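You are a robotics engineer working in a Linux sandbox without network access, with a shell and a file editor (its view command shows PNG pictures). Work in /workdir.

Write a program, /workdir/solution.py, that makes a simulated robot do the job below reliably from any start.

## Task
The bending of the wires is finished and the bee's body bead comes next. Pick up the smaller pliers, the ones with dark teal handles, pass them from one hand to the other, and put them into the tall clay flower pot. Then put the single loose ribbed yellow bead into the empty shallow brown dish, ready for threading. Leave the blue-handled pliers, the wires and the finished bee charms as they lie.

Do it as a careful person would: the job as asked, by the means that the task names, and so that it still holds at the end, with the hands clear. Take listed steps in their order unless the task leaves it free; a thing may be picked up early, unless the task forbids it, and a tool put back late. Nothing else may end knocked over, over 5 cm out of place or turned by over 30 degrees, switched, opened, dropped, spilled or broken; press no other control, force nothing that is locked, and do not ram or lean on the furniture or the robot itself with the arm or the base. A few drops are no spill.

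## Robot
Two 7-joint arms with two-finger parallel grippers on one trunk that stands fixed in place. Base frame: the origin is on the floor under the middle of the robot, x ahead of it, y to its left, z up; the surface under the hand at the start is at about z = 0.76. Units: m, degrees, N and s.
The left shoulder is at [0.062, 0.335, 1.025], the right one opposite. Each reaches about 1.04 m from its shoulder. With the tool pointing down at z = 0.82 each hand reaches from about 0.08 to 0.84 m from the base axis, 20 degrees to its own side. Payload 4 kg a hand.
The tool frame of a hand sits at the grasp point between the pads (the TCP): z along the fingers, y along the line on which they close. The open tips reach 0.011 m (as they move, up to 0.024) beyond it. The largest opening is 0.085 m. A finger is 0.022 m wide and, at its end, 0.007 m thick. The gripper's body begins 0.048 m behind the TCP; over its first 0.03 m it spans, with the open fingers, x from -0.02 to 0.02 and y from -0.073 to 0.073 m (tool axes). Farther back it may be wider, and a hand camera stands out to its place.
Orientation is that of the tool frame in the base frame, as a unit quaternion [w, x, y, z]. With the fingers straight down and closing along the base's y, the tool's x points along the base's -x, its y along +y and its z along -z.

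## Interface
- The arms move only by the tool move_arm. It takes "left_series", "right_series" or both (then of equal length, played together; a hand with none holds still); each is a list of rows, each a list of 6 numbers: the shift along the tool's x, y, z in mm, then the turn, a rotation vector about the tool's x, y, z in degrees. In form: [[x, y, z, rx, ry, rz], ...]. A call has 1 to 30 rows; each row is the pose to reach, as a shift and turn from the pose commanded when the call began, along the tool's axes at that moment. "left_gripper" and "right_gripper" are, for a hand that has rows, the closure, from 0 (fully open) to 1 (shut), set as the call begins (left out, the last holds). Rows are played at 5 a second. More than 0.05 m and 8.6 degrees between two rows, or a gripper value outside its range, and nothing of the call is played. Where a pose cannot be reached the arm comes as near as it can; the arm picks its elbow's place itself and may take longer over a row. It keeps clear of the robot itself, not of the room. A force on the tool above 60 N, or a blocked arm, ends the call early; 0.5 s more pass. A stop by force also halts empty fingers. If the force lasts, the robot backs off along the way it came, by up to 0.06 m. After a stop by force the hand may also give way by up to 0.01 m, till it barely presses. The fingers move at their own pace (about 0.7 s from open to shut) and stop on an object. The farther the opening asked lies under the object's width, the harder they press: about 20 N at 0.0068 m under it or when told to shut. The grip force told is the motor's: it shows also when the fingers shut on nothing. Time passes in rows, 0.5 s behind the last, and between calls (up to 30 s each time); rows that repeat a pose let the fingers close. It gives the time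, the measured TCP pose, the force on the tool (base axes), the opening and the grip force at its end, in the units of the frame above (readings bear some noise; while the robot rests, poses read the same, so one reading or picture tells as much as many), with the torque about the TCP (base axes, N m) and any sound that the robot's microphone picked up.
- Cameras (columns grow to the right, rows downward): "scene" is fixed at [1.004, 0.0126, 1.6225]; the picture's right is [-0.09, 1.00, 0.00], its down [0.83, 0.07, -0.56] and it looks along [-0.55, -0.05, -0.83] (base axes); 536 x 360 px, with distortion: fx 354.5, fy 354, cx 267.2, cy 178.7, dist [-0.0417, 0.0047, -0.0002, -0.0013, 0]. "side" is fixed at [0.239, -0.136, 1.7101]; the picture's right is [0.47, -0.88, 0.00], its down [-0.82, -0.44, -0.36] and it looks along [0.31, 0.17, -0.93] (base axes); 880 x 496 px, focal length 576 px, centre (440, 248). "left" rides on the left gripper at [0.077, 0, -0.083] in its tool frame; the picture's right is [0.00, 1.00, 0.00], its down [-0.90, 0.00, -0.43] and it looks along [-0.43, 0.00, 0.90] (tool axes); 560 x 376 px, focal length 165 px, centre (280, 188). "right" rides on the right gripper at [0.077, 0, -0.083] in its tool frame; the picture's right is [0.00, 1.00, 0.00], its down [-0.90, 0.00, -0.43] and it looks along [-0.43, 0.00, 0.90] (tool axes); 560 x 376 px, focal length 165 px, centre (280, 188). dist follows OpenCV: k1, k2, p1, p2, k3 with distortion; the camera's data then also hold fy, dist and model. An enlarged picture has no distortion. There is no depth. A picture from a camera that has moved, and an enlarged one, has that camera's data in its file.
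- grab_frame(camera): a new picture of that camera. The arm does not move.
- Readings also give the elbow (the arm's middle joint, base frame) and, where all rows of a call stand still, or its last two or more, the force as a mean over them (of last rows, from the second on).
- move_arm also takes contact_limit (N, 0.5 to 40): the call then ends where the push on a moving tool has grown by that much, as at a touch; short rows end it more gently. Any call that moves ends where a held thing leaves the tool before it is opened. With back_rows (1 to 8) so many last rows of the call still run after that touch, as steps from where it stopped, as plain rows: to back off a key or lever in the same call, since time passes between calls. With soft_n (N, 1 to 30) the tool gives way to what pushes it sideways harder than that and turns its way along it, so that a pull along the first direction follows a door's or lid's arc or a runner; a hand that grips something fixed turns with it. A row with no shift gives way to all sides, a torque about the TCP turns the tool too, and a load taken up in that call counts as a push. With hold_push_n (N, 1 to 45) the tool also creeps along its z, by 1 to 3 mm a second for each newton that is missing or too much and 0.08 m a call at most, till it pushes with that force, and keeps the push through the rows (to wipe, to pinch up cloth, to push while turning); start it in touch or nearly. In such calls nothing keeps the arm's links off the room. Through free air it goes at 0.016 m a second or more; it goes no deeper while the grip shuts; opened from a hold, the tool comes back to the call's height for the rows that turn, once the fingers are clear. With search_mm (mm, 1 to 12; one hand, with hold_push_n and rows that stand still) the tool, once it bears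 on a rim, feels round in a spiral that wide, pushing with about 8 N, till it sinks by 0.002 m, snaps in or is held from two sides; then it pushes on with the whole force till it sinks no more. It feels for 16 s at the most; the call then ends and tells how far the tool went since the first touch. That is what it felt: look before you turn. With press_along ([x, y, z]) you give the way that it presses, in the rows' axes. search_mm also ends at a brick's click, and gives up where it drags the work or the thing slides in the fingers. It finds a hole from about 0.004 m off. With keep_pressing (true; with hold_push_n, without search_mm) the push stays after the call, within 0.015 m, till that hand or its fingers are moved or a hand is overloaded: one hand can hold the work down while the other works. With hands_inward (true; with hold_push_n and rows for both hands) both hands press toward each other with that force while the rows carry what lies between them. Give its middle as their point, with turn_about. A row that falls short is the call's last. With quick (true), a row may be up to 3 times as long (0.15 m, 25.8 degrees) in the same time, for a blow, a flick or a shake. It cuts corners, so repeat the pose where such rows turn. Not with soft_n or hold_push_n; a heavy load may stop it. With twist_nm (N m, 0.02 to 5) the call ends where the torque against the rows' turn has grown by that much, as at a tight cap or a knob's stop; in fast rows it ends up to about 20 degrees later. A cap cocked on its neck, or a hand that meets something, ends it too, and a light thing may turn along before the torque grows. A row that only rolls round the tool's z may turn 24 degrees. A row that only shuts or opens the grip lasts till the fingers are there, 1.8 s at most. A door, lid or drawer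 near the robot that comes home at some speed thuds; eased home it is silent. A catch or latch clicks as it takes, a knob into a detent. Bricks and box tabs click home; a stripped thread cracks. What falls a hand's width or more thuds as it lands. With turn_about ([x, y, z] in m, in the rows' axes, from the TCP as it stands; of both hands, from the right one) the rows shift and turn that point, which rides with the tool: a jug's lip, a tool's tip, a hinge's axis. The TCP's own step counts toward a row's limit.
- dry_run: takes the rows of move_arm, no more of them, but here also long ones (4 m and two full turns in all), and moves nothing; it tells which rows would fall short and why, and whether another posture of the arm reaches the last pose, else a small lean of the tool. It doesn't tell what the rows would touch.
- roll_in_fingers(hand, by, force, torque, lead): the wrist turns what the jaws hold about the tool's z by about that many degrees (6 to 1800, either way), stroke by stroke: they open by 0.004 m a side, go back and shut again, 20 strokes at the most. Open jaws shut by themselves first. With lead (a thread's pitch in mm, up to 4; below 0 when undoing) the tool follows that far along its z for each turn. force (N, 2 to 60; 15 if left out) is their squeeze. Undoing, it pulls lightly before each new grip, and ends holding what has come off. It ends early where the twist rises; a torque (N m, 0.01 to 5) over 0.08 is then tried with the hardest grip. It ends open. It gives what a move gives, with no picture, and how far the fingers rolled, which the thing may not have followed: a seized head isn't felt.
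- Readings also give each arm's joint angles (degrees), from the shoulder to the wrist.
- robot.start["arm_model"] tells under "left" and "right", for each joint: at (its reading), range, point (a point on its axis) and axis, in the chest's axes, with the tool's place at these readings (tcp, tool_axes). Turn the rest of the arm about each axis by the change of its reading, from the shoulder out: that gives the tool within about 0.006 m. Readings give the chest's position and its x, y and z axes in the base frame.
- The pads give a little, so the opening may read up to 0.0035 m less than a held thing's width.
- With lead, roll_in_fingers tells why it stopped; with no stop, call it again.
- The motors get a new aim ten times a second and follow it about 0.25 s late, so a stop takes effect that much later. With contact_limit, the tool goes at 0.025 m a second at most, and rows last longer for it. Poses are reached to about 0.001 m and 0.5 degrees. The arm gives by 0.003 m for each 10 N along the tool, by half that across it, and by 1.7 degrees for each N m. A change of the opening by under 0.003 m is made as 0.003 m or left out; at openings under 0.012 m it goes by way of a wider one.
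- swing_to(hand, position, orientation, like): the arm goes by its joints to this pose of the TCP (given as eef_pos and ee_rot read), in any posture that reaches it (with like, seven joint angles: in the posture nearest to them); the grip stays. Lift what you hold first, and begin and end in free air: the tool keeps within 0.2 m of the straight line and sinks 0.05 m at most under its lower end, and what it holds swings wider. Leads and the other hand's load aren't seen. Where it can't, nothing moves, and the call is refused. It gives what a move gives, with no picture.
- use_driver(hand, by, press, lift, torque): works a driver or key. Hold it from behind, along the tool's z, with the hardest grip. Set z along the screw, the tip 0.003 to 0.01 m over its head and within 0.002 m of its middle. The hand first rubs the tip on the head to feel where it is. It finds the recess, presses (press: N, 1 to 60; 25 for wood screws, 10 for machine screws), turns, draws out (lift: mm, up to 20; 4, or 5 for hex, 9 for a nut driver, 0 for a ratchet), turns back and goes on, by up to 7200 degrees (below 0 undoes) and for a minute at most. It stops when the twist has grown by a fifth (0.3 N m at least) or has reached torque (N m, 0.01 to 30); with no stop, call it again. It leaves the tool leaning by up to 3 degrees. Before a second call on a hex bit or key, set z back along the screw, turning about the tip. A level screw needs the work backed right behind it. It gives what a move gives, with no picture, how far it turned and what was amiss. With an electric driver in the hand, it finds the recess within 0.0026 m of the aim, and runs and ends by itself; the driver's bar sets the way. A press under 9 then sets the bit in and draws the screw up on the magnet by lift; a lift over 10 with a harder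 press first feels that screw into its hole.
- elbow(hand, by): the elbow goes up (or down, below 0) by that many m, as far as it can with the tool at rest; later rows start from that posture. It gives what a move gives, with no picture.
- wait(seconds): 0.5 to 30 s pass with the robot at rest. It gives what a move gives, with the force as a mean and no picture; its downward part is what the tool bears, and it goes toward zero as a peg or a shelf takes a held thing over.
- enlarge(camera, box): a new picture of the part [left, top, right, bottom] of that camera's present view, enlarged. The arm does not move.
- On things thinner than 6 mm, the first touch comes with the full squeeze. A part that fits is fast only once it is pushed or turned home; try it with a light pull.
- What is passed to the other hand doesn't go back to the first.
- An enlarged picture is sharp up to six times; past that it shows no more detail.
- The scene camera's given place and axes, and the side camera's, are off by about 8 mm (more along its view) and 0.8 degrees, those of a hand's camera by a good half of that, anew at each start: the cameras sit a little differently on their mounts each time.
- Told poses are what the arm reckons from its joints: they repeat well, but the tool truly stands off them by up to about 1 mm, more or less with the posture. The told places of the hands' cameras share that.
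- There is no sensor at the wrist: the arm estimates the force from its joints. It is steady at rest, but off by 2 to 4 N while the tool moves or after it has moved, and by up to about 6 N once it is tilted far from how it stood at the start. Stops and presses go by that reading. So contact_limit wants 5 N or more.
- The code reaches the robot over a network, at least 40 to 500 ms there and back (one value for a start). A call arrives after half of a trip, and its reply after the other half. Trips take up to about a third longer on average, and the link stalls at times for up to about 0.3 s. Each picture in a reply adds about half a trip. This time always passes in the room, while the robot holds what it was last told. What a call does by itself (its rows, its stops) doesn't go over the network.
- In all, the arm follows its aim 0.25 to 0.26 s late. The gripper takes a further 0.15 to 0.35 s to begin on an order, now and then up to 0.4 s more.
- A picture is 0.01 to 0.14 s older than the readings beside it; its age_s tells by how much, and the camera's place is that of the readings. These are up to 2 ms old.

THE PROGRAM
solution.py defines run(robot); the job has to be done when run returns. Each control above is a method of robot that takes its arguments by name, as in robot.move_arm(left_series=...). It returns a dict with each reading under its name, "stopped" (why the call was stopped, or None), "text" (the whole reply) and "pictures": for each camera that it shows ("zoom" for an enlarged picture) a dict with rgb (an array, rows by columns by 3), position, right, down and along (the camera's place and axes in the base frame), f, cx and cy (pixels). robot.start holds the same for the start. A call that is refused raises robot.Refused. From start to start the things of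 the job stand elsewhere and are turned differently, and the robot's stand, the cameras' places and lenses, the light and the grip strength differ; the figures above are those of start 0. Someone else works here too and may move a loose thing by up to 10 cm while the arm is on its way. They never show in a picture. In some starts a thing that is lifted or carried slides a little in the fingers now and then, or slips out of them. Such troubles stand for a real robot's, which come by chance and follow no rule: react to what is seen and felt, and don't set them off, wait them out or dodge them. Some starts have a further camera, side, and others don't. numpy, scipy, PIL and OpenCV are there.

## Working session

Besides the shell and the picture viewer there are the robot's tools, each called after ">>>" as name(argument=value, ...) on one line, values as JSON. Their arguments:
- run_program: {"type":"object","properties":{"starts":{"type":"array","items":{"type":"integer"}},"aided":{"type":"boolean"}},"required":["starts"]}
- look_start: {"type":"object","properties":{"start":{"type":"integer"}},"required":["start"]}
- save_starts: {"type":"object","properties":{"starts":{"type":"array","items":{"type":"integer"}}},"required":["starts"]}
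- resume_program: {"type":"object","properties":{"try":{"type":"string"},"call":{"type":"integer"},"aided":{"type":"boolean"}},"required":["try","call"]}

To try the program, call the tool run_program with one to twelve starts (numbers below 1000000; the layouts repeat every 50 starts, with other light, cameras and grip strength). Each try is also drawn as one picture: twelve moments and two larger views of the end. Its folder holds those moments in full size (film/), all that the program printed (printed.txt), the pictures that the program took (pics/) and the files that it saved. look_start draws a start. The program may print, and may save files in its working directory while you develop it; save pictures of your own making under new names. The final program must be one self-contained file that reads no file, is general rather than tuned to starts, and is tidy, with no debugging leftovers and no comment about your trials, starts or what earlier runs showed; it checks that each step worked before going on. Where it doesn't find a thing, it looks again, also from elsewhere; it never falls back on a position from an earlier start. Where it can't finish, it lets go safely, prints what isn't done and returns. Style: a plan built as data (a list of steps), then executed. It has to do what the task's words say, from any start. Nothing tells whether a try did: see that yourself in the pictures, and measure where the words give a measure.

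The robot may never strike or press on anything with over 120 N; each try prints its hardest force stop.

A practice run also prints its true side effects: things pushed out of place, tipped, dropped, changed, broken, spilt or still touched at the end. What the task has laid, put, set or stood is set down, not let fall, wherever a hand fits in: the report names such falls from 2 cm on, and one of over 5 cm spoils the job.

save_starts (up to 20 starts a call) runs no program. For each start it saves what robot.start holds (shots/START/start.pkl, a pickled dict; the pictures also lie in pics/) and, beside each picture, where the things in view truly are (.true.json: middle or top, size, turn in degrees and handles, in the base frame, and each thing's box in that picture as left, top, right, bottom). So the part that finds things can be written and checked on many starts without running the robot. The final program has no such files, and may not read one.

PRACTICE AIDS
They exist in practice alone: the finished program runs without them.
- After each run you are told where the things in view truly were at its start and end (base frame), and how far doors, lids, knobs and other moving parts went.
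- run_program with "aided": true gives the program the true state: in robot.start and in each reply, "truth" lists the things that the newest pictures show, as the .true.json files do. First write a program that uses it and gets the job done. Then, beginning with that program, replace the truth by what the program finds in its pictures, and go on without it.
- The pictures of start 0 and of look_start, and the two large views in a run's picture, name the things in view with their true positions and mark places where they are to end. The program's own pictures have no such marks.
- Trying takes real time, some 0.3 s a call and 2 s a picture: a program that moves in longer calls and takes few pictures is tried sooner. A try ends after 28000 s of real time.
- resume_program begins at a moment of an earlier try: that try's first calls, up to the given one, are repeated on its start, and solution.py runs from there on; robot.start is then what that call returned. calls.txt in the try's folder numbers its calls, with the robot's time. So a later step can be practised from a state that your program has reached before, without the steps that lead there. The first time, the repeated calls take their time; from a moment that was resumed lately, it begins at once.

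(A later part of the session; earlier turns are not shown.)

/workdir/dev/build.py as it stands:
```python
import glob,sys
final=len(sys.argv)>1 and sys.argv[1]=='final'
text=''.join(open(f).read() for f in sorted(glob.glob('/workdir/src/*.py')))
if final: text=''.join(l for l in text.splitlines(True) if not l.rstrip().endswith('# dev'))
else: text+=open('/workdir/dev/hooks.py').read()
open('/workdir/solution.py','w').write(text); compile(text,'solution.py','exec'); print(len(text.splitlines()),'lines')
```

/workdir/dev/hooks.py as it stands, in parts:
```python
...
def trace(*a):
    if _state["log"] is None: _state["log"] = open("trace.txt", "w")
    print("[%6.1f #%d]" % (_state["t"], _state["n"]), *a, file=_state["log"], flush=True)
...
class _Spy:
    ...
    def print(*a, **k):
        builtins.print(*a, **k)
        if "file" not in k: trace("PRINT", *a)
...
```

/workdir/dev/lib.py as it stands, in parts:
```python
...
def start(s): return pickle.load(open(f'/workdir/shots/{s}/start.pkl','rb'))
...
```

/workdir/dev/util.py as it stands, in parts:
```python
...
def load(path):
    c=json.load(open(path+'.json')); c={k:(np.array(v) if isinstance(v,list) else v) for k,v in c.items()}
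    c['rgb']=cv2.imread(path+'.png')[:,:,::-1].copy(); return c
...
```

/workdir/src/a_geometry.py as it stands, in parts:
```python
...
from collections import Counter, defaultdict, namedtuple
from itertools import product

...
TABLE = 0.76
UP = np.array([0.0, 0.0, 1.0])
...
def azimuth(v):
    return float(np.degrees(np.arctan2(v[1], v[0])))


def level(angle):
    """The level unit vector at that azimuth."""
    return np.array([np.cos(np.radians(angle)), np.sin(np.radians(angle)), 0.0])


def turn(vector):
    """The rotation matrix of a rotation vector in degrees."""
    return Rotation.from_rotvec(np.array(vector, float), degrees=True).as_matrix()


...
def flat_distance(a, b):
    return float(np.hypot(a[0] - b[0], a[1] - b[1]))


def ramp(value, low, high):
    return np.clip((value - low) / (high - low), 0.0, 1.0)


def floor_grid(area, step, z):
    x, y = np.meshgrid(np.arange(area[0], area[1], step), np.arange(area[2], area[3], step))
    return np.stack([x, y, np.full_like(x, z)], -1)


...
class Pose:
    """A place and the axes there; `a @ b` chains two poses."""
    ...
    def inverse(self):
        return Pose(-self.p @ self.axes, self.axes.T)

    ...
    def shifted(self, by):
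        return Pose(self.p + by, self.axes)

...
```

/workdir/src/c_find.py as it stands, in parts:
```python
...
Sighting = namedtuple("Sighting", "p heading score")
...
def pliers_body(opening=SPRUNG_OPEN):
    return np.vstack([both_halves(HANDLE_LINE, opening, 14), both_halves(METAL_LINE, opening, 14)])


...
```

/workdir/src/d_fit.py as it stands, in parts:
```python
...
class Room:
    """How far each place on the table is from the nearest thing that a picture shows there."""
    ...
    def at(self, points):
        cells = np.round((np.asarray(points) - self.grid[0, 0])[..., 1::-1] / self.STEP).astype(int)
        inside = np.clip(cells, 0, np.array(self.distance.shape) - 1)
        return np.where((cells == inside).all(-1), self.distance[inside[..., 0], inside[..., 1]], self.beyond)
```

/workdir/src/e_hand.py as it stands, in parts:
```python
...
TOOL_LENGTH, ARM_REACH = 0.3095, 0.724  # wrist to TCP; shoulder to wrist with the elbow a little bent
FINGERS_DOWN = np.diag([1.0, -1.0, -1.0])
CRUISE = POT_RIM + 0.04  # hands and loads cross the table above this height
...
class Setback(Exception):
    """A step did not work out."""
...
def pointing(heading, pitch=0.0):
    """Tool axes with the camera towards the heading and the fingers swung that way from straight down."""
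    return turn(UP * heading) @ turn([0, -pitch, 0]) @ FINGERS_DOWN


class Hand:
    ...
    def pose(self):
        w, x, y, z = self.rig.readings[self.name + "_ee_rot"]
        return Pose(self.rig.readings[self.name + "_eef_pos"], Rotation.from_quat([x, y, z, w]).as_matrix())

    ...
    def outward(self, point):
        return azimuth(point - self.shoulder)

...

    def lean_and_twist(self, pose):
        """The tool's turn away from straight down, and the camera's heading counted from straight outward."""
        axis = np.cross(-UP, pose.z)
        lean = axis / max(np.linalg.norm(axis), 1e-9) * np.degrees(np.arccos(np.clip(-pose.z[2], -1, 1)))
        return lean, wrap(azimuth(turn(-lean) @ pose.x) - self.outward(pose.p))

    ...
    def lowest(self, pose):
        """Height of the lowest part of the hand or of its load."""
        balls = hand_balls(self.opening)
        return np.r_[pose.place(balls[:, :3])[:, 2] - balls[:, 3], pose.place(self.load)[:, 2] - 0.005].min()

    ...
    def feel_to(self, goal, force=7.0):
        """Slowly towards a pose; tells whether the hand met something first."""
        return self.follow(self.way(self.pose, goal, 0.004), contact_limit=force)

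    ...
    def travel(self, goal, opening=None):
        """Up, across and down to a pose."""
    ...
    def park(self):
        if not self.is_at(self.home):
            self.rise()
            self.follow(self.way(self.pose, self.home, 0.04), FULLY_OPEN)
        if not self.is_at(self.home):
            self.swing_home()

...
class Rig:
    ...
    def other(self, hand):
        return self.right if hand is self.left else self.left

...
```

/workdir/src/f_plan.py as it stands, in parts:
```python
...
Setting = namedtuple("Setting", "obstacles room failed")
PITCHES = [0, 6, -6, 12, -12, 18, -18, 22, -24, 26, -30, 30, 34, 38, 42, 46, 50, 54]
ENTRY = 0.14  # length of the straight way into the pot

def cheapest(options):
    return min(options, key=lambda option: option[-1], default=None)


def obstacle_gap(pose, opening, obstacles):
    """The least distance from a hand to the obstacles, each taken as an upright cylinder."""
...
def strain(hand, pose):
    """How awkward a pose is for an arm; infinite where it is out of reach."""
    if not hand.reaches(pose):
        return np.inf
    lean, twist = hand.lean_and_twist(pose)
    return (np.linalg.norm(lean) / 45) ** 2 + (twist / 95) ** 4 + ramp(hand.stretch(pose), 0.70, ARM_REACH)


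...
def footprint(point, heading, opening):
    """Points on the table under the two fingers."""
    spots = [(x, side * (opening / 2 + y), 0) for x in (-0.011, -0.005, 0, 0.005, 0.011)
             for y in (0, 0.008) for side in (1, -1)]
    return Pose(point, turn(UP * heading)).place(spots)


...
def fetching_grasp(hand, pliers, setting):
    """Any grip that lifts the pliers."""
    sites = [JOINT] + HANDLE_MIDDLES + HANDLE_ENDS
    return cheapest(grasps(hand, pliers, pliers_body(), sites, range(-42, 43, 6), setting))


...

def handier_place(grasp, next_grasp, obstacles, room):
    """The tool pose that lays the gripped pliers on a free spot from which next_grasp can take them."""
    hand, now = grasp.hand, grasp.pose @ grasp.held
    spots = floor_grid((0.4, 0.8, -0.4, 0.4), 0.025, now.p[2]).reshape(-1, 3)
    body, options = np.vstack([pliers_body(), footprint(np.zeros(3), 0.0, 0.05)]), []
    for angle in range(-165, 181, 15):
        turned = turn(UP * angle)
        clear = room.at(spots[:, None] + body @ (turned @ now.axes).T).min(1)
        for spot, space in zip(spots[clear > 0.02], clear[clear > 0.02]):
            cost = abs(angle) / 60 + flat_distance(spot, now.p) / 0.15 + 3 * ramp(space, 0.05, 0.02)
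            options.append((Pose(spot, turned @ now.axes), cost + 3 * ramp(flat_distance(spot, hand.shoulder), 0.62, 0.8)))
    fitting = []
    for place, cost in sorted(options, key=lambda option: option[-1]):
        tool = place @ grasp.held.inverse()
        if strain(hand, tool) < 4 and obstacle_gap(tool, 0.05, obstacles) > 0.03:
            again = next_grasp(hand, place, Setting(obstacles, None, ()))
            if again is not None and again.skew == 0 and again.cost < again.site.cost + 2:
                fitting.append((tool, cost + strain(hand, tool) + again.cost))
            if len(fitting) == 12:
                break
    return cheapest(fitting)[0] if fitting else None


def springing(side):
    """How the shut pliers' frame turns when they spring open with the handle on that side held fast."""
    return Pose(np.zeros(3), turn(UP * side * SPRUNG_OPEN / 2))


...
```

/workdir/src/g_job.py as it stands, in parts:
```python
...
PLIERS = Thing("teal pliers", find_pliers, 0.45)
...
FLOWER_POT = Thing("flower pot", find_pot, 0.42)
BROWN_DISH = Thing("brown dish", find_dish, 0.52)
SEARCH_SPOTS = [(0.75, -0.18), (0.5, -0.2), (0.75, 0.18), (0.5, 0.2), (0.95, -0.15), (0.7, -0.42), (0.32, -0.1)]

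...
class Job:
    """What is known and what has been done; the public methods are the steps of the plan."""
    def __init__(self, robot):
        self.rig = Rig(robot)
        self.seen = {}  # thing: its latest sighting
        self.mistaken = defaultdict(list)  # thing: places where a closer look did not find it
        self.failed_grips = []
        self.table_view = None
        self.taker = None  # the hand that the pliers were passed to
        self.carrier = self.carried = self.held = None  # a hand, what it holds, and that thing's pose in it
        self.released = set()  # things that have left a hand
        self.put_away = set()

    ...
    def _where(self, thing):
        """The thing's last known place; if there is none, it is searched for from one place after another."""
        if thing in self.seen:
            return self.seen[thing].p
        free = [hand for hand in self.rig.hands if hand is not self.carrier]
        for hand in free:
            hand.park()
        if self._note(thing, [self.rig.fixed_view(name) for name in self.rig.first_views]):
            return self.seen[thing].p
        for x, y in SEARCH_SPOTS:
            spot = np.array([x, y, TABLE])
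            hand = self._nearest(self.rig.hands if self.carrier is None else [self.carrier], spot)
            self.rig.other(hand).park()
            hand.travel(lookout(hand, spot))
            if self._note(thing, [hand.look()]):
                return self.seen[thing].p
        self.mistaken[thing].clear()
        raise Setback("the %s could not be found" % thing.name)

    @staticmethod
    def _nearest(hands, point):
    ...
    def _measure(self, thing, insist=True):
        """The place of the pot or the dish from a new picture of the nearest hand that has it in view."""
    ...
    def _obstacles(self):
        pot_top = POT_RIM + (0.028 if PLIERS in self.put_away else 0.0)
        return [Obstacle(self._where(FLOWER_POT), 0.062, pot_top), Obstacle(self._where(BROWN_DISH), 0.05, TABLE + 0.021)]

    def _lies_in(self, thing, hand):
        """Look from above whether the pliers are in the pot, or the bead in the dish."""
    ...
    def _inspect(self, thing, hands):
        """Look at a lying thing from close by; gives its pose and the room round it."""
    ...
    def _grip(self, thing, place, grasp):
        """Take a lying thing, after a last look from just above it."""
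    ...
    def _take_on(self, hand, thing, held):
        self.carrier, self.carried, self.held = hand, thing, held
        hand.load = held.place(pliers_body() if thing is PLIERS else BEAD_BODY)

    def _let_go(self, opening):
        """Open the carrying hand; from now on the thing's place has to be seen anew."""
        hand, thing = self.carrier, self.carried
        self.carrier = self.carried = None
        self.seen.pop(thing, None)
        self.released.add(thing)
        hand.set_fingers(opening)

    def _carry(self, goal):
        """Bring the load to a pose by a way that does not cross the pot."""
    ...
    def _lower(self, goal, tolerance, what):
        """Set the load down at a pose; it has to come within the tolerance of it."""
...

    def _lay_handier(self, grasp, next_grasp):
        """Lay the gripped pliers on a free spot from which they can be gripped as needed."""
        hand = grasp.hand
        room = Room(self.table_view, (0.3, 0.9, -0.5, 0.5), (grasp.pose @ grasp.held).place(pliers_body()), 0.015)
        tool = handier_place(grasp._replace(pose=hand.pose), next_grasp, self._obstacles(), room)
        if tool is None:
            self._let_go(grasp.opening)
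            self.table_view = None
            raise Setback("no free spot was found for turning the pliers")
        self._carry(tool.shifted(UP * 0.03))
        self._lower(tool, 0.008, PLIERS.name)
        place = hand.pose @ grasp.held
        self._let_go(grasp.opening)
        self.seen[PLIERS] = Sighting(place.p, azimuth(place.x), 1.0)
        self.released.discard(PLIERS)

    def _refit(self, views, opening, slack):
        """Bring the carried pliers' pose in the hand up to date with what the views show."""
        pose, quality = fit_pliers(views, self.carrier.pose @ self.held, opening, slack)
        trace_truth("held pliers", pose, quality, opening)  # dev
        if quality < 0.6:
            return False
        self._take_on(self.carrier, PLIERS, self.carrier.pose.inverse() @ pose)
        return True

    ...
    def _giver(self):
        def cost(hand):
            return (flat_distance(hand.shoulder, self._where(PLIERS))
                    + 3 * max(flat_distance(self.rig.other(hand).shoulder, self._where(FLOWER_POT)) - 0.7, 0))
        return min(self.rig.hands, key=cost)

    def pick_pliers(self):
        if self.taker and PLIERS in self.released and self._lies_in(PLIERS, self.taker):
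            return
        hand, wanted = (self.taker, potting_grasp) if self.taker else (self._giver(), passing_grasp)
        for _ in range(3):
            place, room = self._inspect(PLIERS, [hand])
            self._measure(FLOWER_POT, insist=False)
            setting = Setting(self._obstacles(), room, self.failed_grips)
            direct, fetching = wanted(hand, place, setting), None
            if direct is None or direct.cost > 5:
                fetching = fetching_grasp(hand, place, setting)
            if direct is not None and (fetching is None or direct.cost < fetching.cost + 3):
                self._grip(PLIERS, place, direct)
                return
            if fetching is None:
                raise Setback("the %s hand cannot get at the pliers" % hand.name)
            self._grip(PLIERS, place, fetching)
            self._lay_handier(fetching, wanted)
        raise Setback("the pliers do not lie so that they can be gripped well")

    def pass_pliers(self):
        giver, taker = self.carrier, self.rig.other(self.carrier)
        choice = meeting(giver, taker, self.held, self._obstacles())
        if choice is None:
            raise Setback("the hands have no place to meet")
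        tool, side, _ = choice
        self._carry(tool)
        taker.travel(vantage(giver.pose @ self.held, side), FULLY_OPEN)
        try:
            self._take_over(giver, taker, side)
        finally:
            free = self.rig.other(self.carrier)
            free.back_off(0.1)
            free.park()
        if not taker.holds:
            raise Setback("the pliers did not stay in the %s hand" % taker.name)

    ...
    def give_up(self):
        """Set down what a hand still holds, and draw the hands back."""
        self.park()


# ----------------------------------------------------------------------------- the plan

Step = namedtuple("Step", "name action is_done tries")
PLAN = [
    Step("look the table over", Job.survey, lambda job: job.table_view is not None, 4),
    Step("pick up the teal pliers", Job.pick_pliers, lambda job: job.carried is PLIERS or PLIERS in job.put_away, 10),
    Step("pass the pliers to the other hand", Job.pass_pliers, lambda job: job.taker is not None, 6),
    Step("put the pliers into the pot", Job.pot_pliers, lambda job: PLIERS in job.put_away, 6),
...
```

View /workdir/runs/009_start3/film.png

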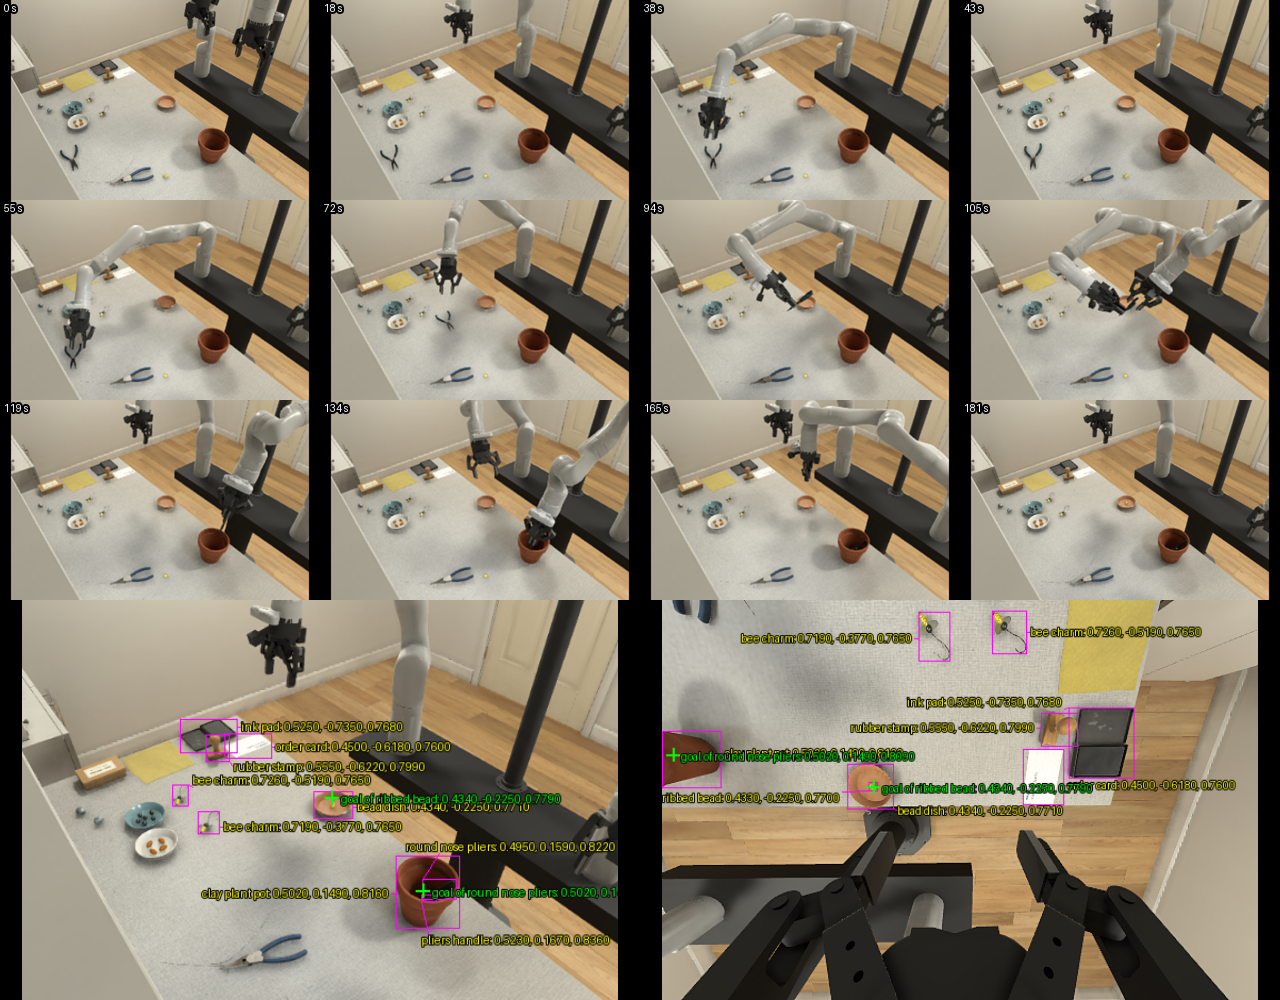

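```bash
cd /workdir; python3 - <<'EOF'
p='src/g_job.py'; s=open(p).read()
a=s.index('    def _lay_handier'); b=s.index('    def _refit')
s=s[:a]+s[b:]
s=s.replace('''        self.released = set()''','''        self.fetching = False  # the pliers are held by a grip that only serves to bring them nearer
        self.released = set()''')
a=s.index('    def pick_pliers'); b=s.index('    def pass_pliers')
s=s[:a]+'''    def _wanted_grasp(self):
        return potting_grasp if self.taker else passing_grasp

    def pick_pliers(self):
        """Pliers that fall after the pass are picked up by the hand that they were passed to."""
        if self.taker and PLIERS in self.released and self._lies_in(PLIERS, self.taker):
            return
        hand = self.taker or self._giver()
        place, room = self._inspect(PLIERS, [hand])
        self._measure(FLOWER_POT, insist=False)
        setting = Setting(self._obstacles(), room, self.failed_grips)
        direct = self._wanted_grasp()(hand, place, setting)
        options = [(direct, direct.cost)] if direct else []
        if direct is None or direct.cost > 5:
            fetching = fetching_grasp(hand, place, setting)
            options += [(fetching, fetching.cost + 3)] if fetching else []
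        if not options:
            raise Setback("the %s hand cannot get at the pliers" % hand.name)
        grasp = cheapest(options)[0]
        self._grip(PLIERS, place, grasp)
        self.fetching = grasp is not direct

    def lay_handier(self):
        """Lay the pliers on a free spot from which they can be gripped as the next step needs."""
        hand = self.carrier
        room = Room(self.table_view, NEAR_AREA, (hand.pose @ self.held).place(pliers_body()), 0.015)
        tool = handier_place(hand, self.gripped_at, self.held, self._wanted_grasp(), self._obstacles(), room, self.blocked)
        if tool is None:
            raise Setback("there is no free spot for them")
        self._carry(tool.shifted(UP * 0.03))
        self.blocked.append(tool.p)
        self._lower(tool, 0.008, PLIERS.name)
        self.blocked.pop()
        place = hand.pose @ self.held
        self._let_go(hand.opening + 0.022)
        self.seen[PLIERS] = Sighting(place.p, azimuth(place.x), 1.0)
        self.released.discard(PLIERS)

'''+s[b:]
s=s.replace('''        self.carrier = self.carried = None
        self.seen.pop''','''        self.carrier, self.carried, self.fetching = None, None, False
        self.seen.pop''')
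s=s.replace('''        self.mistaken[thing].clear()
        self._take_on(hand, thing, grasp.held)
''','''        self.mistaken[thing].clear()
        self.gripped_at = hand.pose
        self._take_on(hand, thing, grasp.held)
''')
s=s.replace('''        self.failed_grips = []
''','''        self.failed_grips, self.blocked = [], []  # tool poses where a grip, places where a laying down failed
        self.gripped_at = None  # the tool pose of the latest grip on the table
''')
s=s.replace('''        """Set down what a hand still holds, and draw the hands back."""
        self.park()
''','''        """Set down what a hand still holds, and draw the hands back."""
        hand = self.carrier
        if hand is not None:
            with suppress(Setback, self.rig.robot.Refused):
                self.rig.other(hand).park()
                hand.travel(resting(hand, Room(self.table_view, NEAR_AREA)).shifted(UP * 0.04))
            with suppress(Setback):
                hand.feel_to(hand.pose.shifted(UP * (TABLE - 0.008 - hand.lowest(hand.pose))))
            self._let_go(hand.opening + 0.016)
        self.park()
''')
s=s.replace('''    Step("pass the pliers to the other hand"''','''    Step("bring the pliers within easy reach", Job.lay_handier, lambda job: not job.fetching, 6),
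    Step("pass the pliers to the other hand"''')
s=s.replace('''PLIERS in job.put_away, 10),''','''PLIERS in job.put_away, 14),''')
s=s.replace('''SEARCH_SPOTS = ''','''SEARCH_SPOTS = ''')
open(p,'w').write(s)

p='src/f_plan.py'; s=open(p).read()
a=s.index('def handier_place'); b=s.index('def springing')
s=s[:a]+'''def handier_place(hand, gripped_at, held, next_grasp, obstacles, room, blocked):
    """The tool pose that lays the gripped pliers on a free spot from which next_grasp can take them."""
    was = gripped_at @ held
    spots = floor_grid(NEAR_AREA, 0.025, was.p[2]).reshape(-1, 3)
    body, options = np.vstack([pliers_body(), footprint(np.zeros(3), 0.0, 0.05)]), []
    for angle in range(-165, 181, 15):
        axes = turn(UP * angle) @ was.axes
        clear = room.at(spots[:, None] + body @ axes.T).min(1)
        for spot, space in zip(spots[clear > 0.015], clear[clear > 0.015]):
            cost = (abs(angle) / 60 + flat_distance(spot, was.p) / 0.15 + 4 * ramp(space, 0.05, 0.015)
                    + 3 * ramp(flat_distance(spot, hand.shoulder), 0.62, 0.8))
            options.append((Pose(spot, axes), cost))
    fitting = []
    for place, cost in sorted(options, key=lambda option: option[-1]):
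        tool = place @ held.inverse()
        if (strain(hand, tool) < 5 and obstacle_gap(tool, 0.05, obstacles) > 0.03
                and all(flat_distance(tool.p, p) > 0.08 for p in blocked)):
            again = next_grasp(hand, place, Setting(obstacles, None, ()))
            if again is not None and again.skew == 0 and again.cost < again.site.cost + 3:
                fitting.append((tool, cost + strain(hand, tool) + again.cost))
            if len(fitting) == 12:
                break
    return cheapest(fitting)[0] if fitting else None


def resting(hand, room):
    """The tool pose that rests a load, as flat as may be, on a free spot."""
    spots = floor_grid(NEAR_AREA, 0.02, TABLE).reshape(-1, 3)
    spot = max(spots, key=lambda p: min(room.at(p), 0.12) - 0.3 * abs(flat_distance(p, hand.shoulder) - 0.6))
    poses = [Pose(spot, pointing(hand.outward(spot), pitch)) for pitch in range(-20, 61, 10)]
    poses = [pose.shifted(UP * (TABLE - hand.lowest(pose))) for pose in poses]
    return min(poses, key=lambda pose: pose.place(hand.load)[:, 2].max() + 0.001 * min(strain(hand, pose), 99))


'''+s[b:]
s=s.replace('ENTRY = 0.14','NEAR_AREA = (0.35, 0.9, -0.5, 0.5)  # where things may be laid down\nENTRY = 0.14')
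s=s.replace('''    return (np.linalg.norm(lean) / 45) ** 2 + (twist / 95) ** 4 + ramp(hand.stretch(pose), 0.70, ARM_REACH)
''','''    return ((np.linalg.norm(lean) / 45) ** 2 + (twist / 95) ** 4 + ramp(hand.stretch(pose), 0.70, ARM_REACH)
            + 1.5 * ramp(hand.wrist_bend(pose), 35, 10))
''')
open(p,'w').write(s)

p='src/e_hand.py'; s=open(p).read()
s=s.replace('''    def lean_and_twist(self''','''    def wrist_bend(self, pose):
        """The angle between forearm and tool with the elbow up; a straight wrist turns awkwardly."""
        wrist, stretch = pose.p - TOOL_LENGTH * pose.z - self.shoulder, self.stretch(pose)
        inner = np.arccos(np.clip((stretch ** 2 + FOREARM ** 2 - UPPER_ARM ** 2) / (2 * stretch * FOREARM), -1, 1))
        slope = np.arcsin(wrist[2] / stretch) - inner
        forearm = np.cos(slope) * level(azimuth(wrist)) + np.sin(slope) * UP
        return float(np.degrees(np.arccos(np.clip(forearm @ pose.z, -1, 1))))

    def lean_and_twist(self''')
s=s.replace('FINGERS_DOWN = ','UPPER_ARM, FOREARM = 0.421, 0.314\nFINGERS_DOWN = ')
open(p,'w').write(s)
p='src/a_geometry.py'; s=open(p).read()
s=s.replace('from itertools import','from contextlib import suppress\nfrom itertools import')
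open(p,'w').write(s)
EOF
python3 - <<'EOF'
import pickle,numpy as np
d=pickle.load(open('/workdir/shots/0/start.pkl','rb')); m=d['arm_model']['right']; P=np.array(m['point'])
print(np.linalg.norm(P[3]-P[1]),np.linalg.norm(P[5]-P[3]),m['range'])
EOF
cat > dev/rs.py <<'EOF'
import sys,glob,re
for d in sorted(glob.glob('/workdir/runs/%s_start*'%sys.argv[1]),key=lambda d:int(d.split('start')[-1])):
    L=open(d+'/trace.txt').read().split('\n')
    print('==',d.split('/')[-1],L[-2][:14])
    for l in L:
        if 'REFUSED' in l or ('PRINT' in l and 'All steps' not in l) or re.search(r"\['(?!heard: thud'\])",l):
            print('  ',re.sub(r'F \[.*?\] ','',l).replace('; the commanded pose is now the measured one','')[:int(sys.argv[2]) if len(sys.argv)>2 else 230])
EOF
python3 dev/rs.py 009; python3 dev/build.py
```

```text
0.42086620201674546 0.314433379271349 [[-175.0, 175.0], [-126.0, 126.0], [-175.0, 175.0], [2.0, 145.0], [-175.0, 175.0], [-117.0, 117.0], [-175.0, 175.0]]
== 009_start1 [ 166.4 #75] P
   [  43.0 #17]   . move_arm right 3 [0.5966, -0.0158, 0.9456] o 0.0 [-28, 60, -62, 95, -16, 24, 89] ['heard: thud, thud', 'stopped in row 3 (right hand): the held thing left the tool']
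   [  44.5 #18] PRINT pass the pliers to the other hand: it slipped out of the right hand
== 009_start2 [ 143.4 #62] P
== 009_start3 [ 180.8 #87] P
   [  34.7 #16]   . move_arm right 22 [0.937, -0.2186, 0.8855] o 0.0 [-8, 72, -25, 30, -10, 45, 51] ['stopped in row 5 (right hand): the held thing left the tool']
   [  36.0 #17] PRINT pick up the teal pliers: it slipped out of the right hand
   [ 111.6 #53]   . move_arm right 4 [0.6485, -0.1346, 0.9908] o 0.0437 [-5, 78, -39, 9, -20, 118, -79] ['right hand out of reach, approached as far as the arm can: row 4 (row 4: joint 6 at its end (1 is at the shoulder); short by 0.
== 009_start7 [ 127.4 #64] P
== 009_start16 [ 179.6 #72] P
== 009_start35 [ 154.8 #73] P
1469 lines
```

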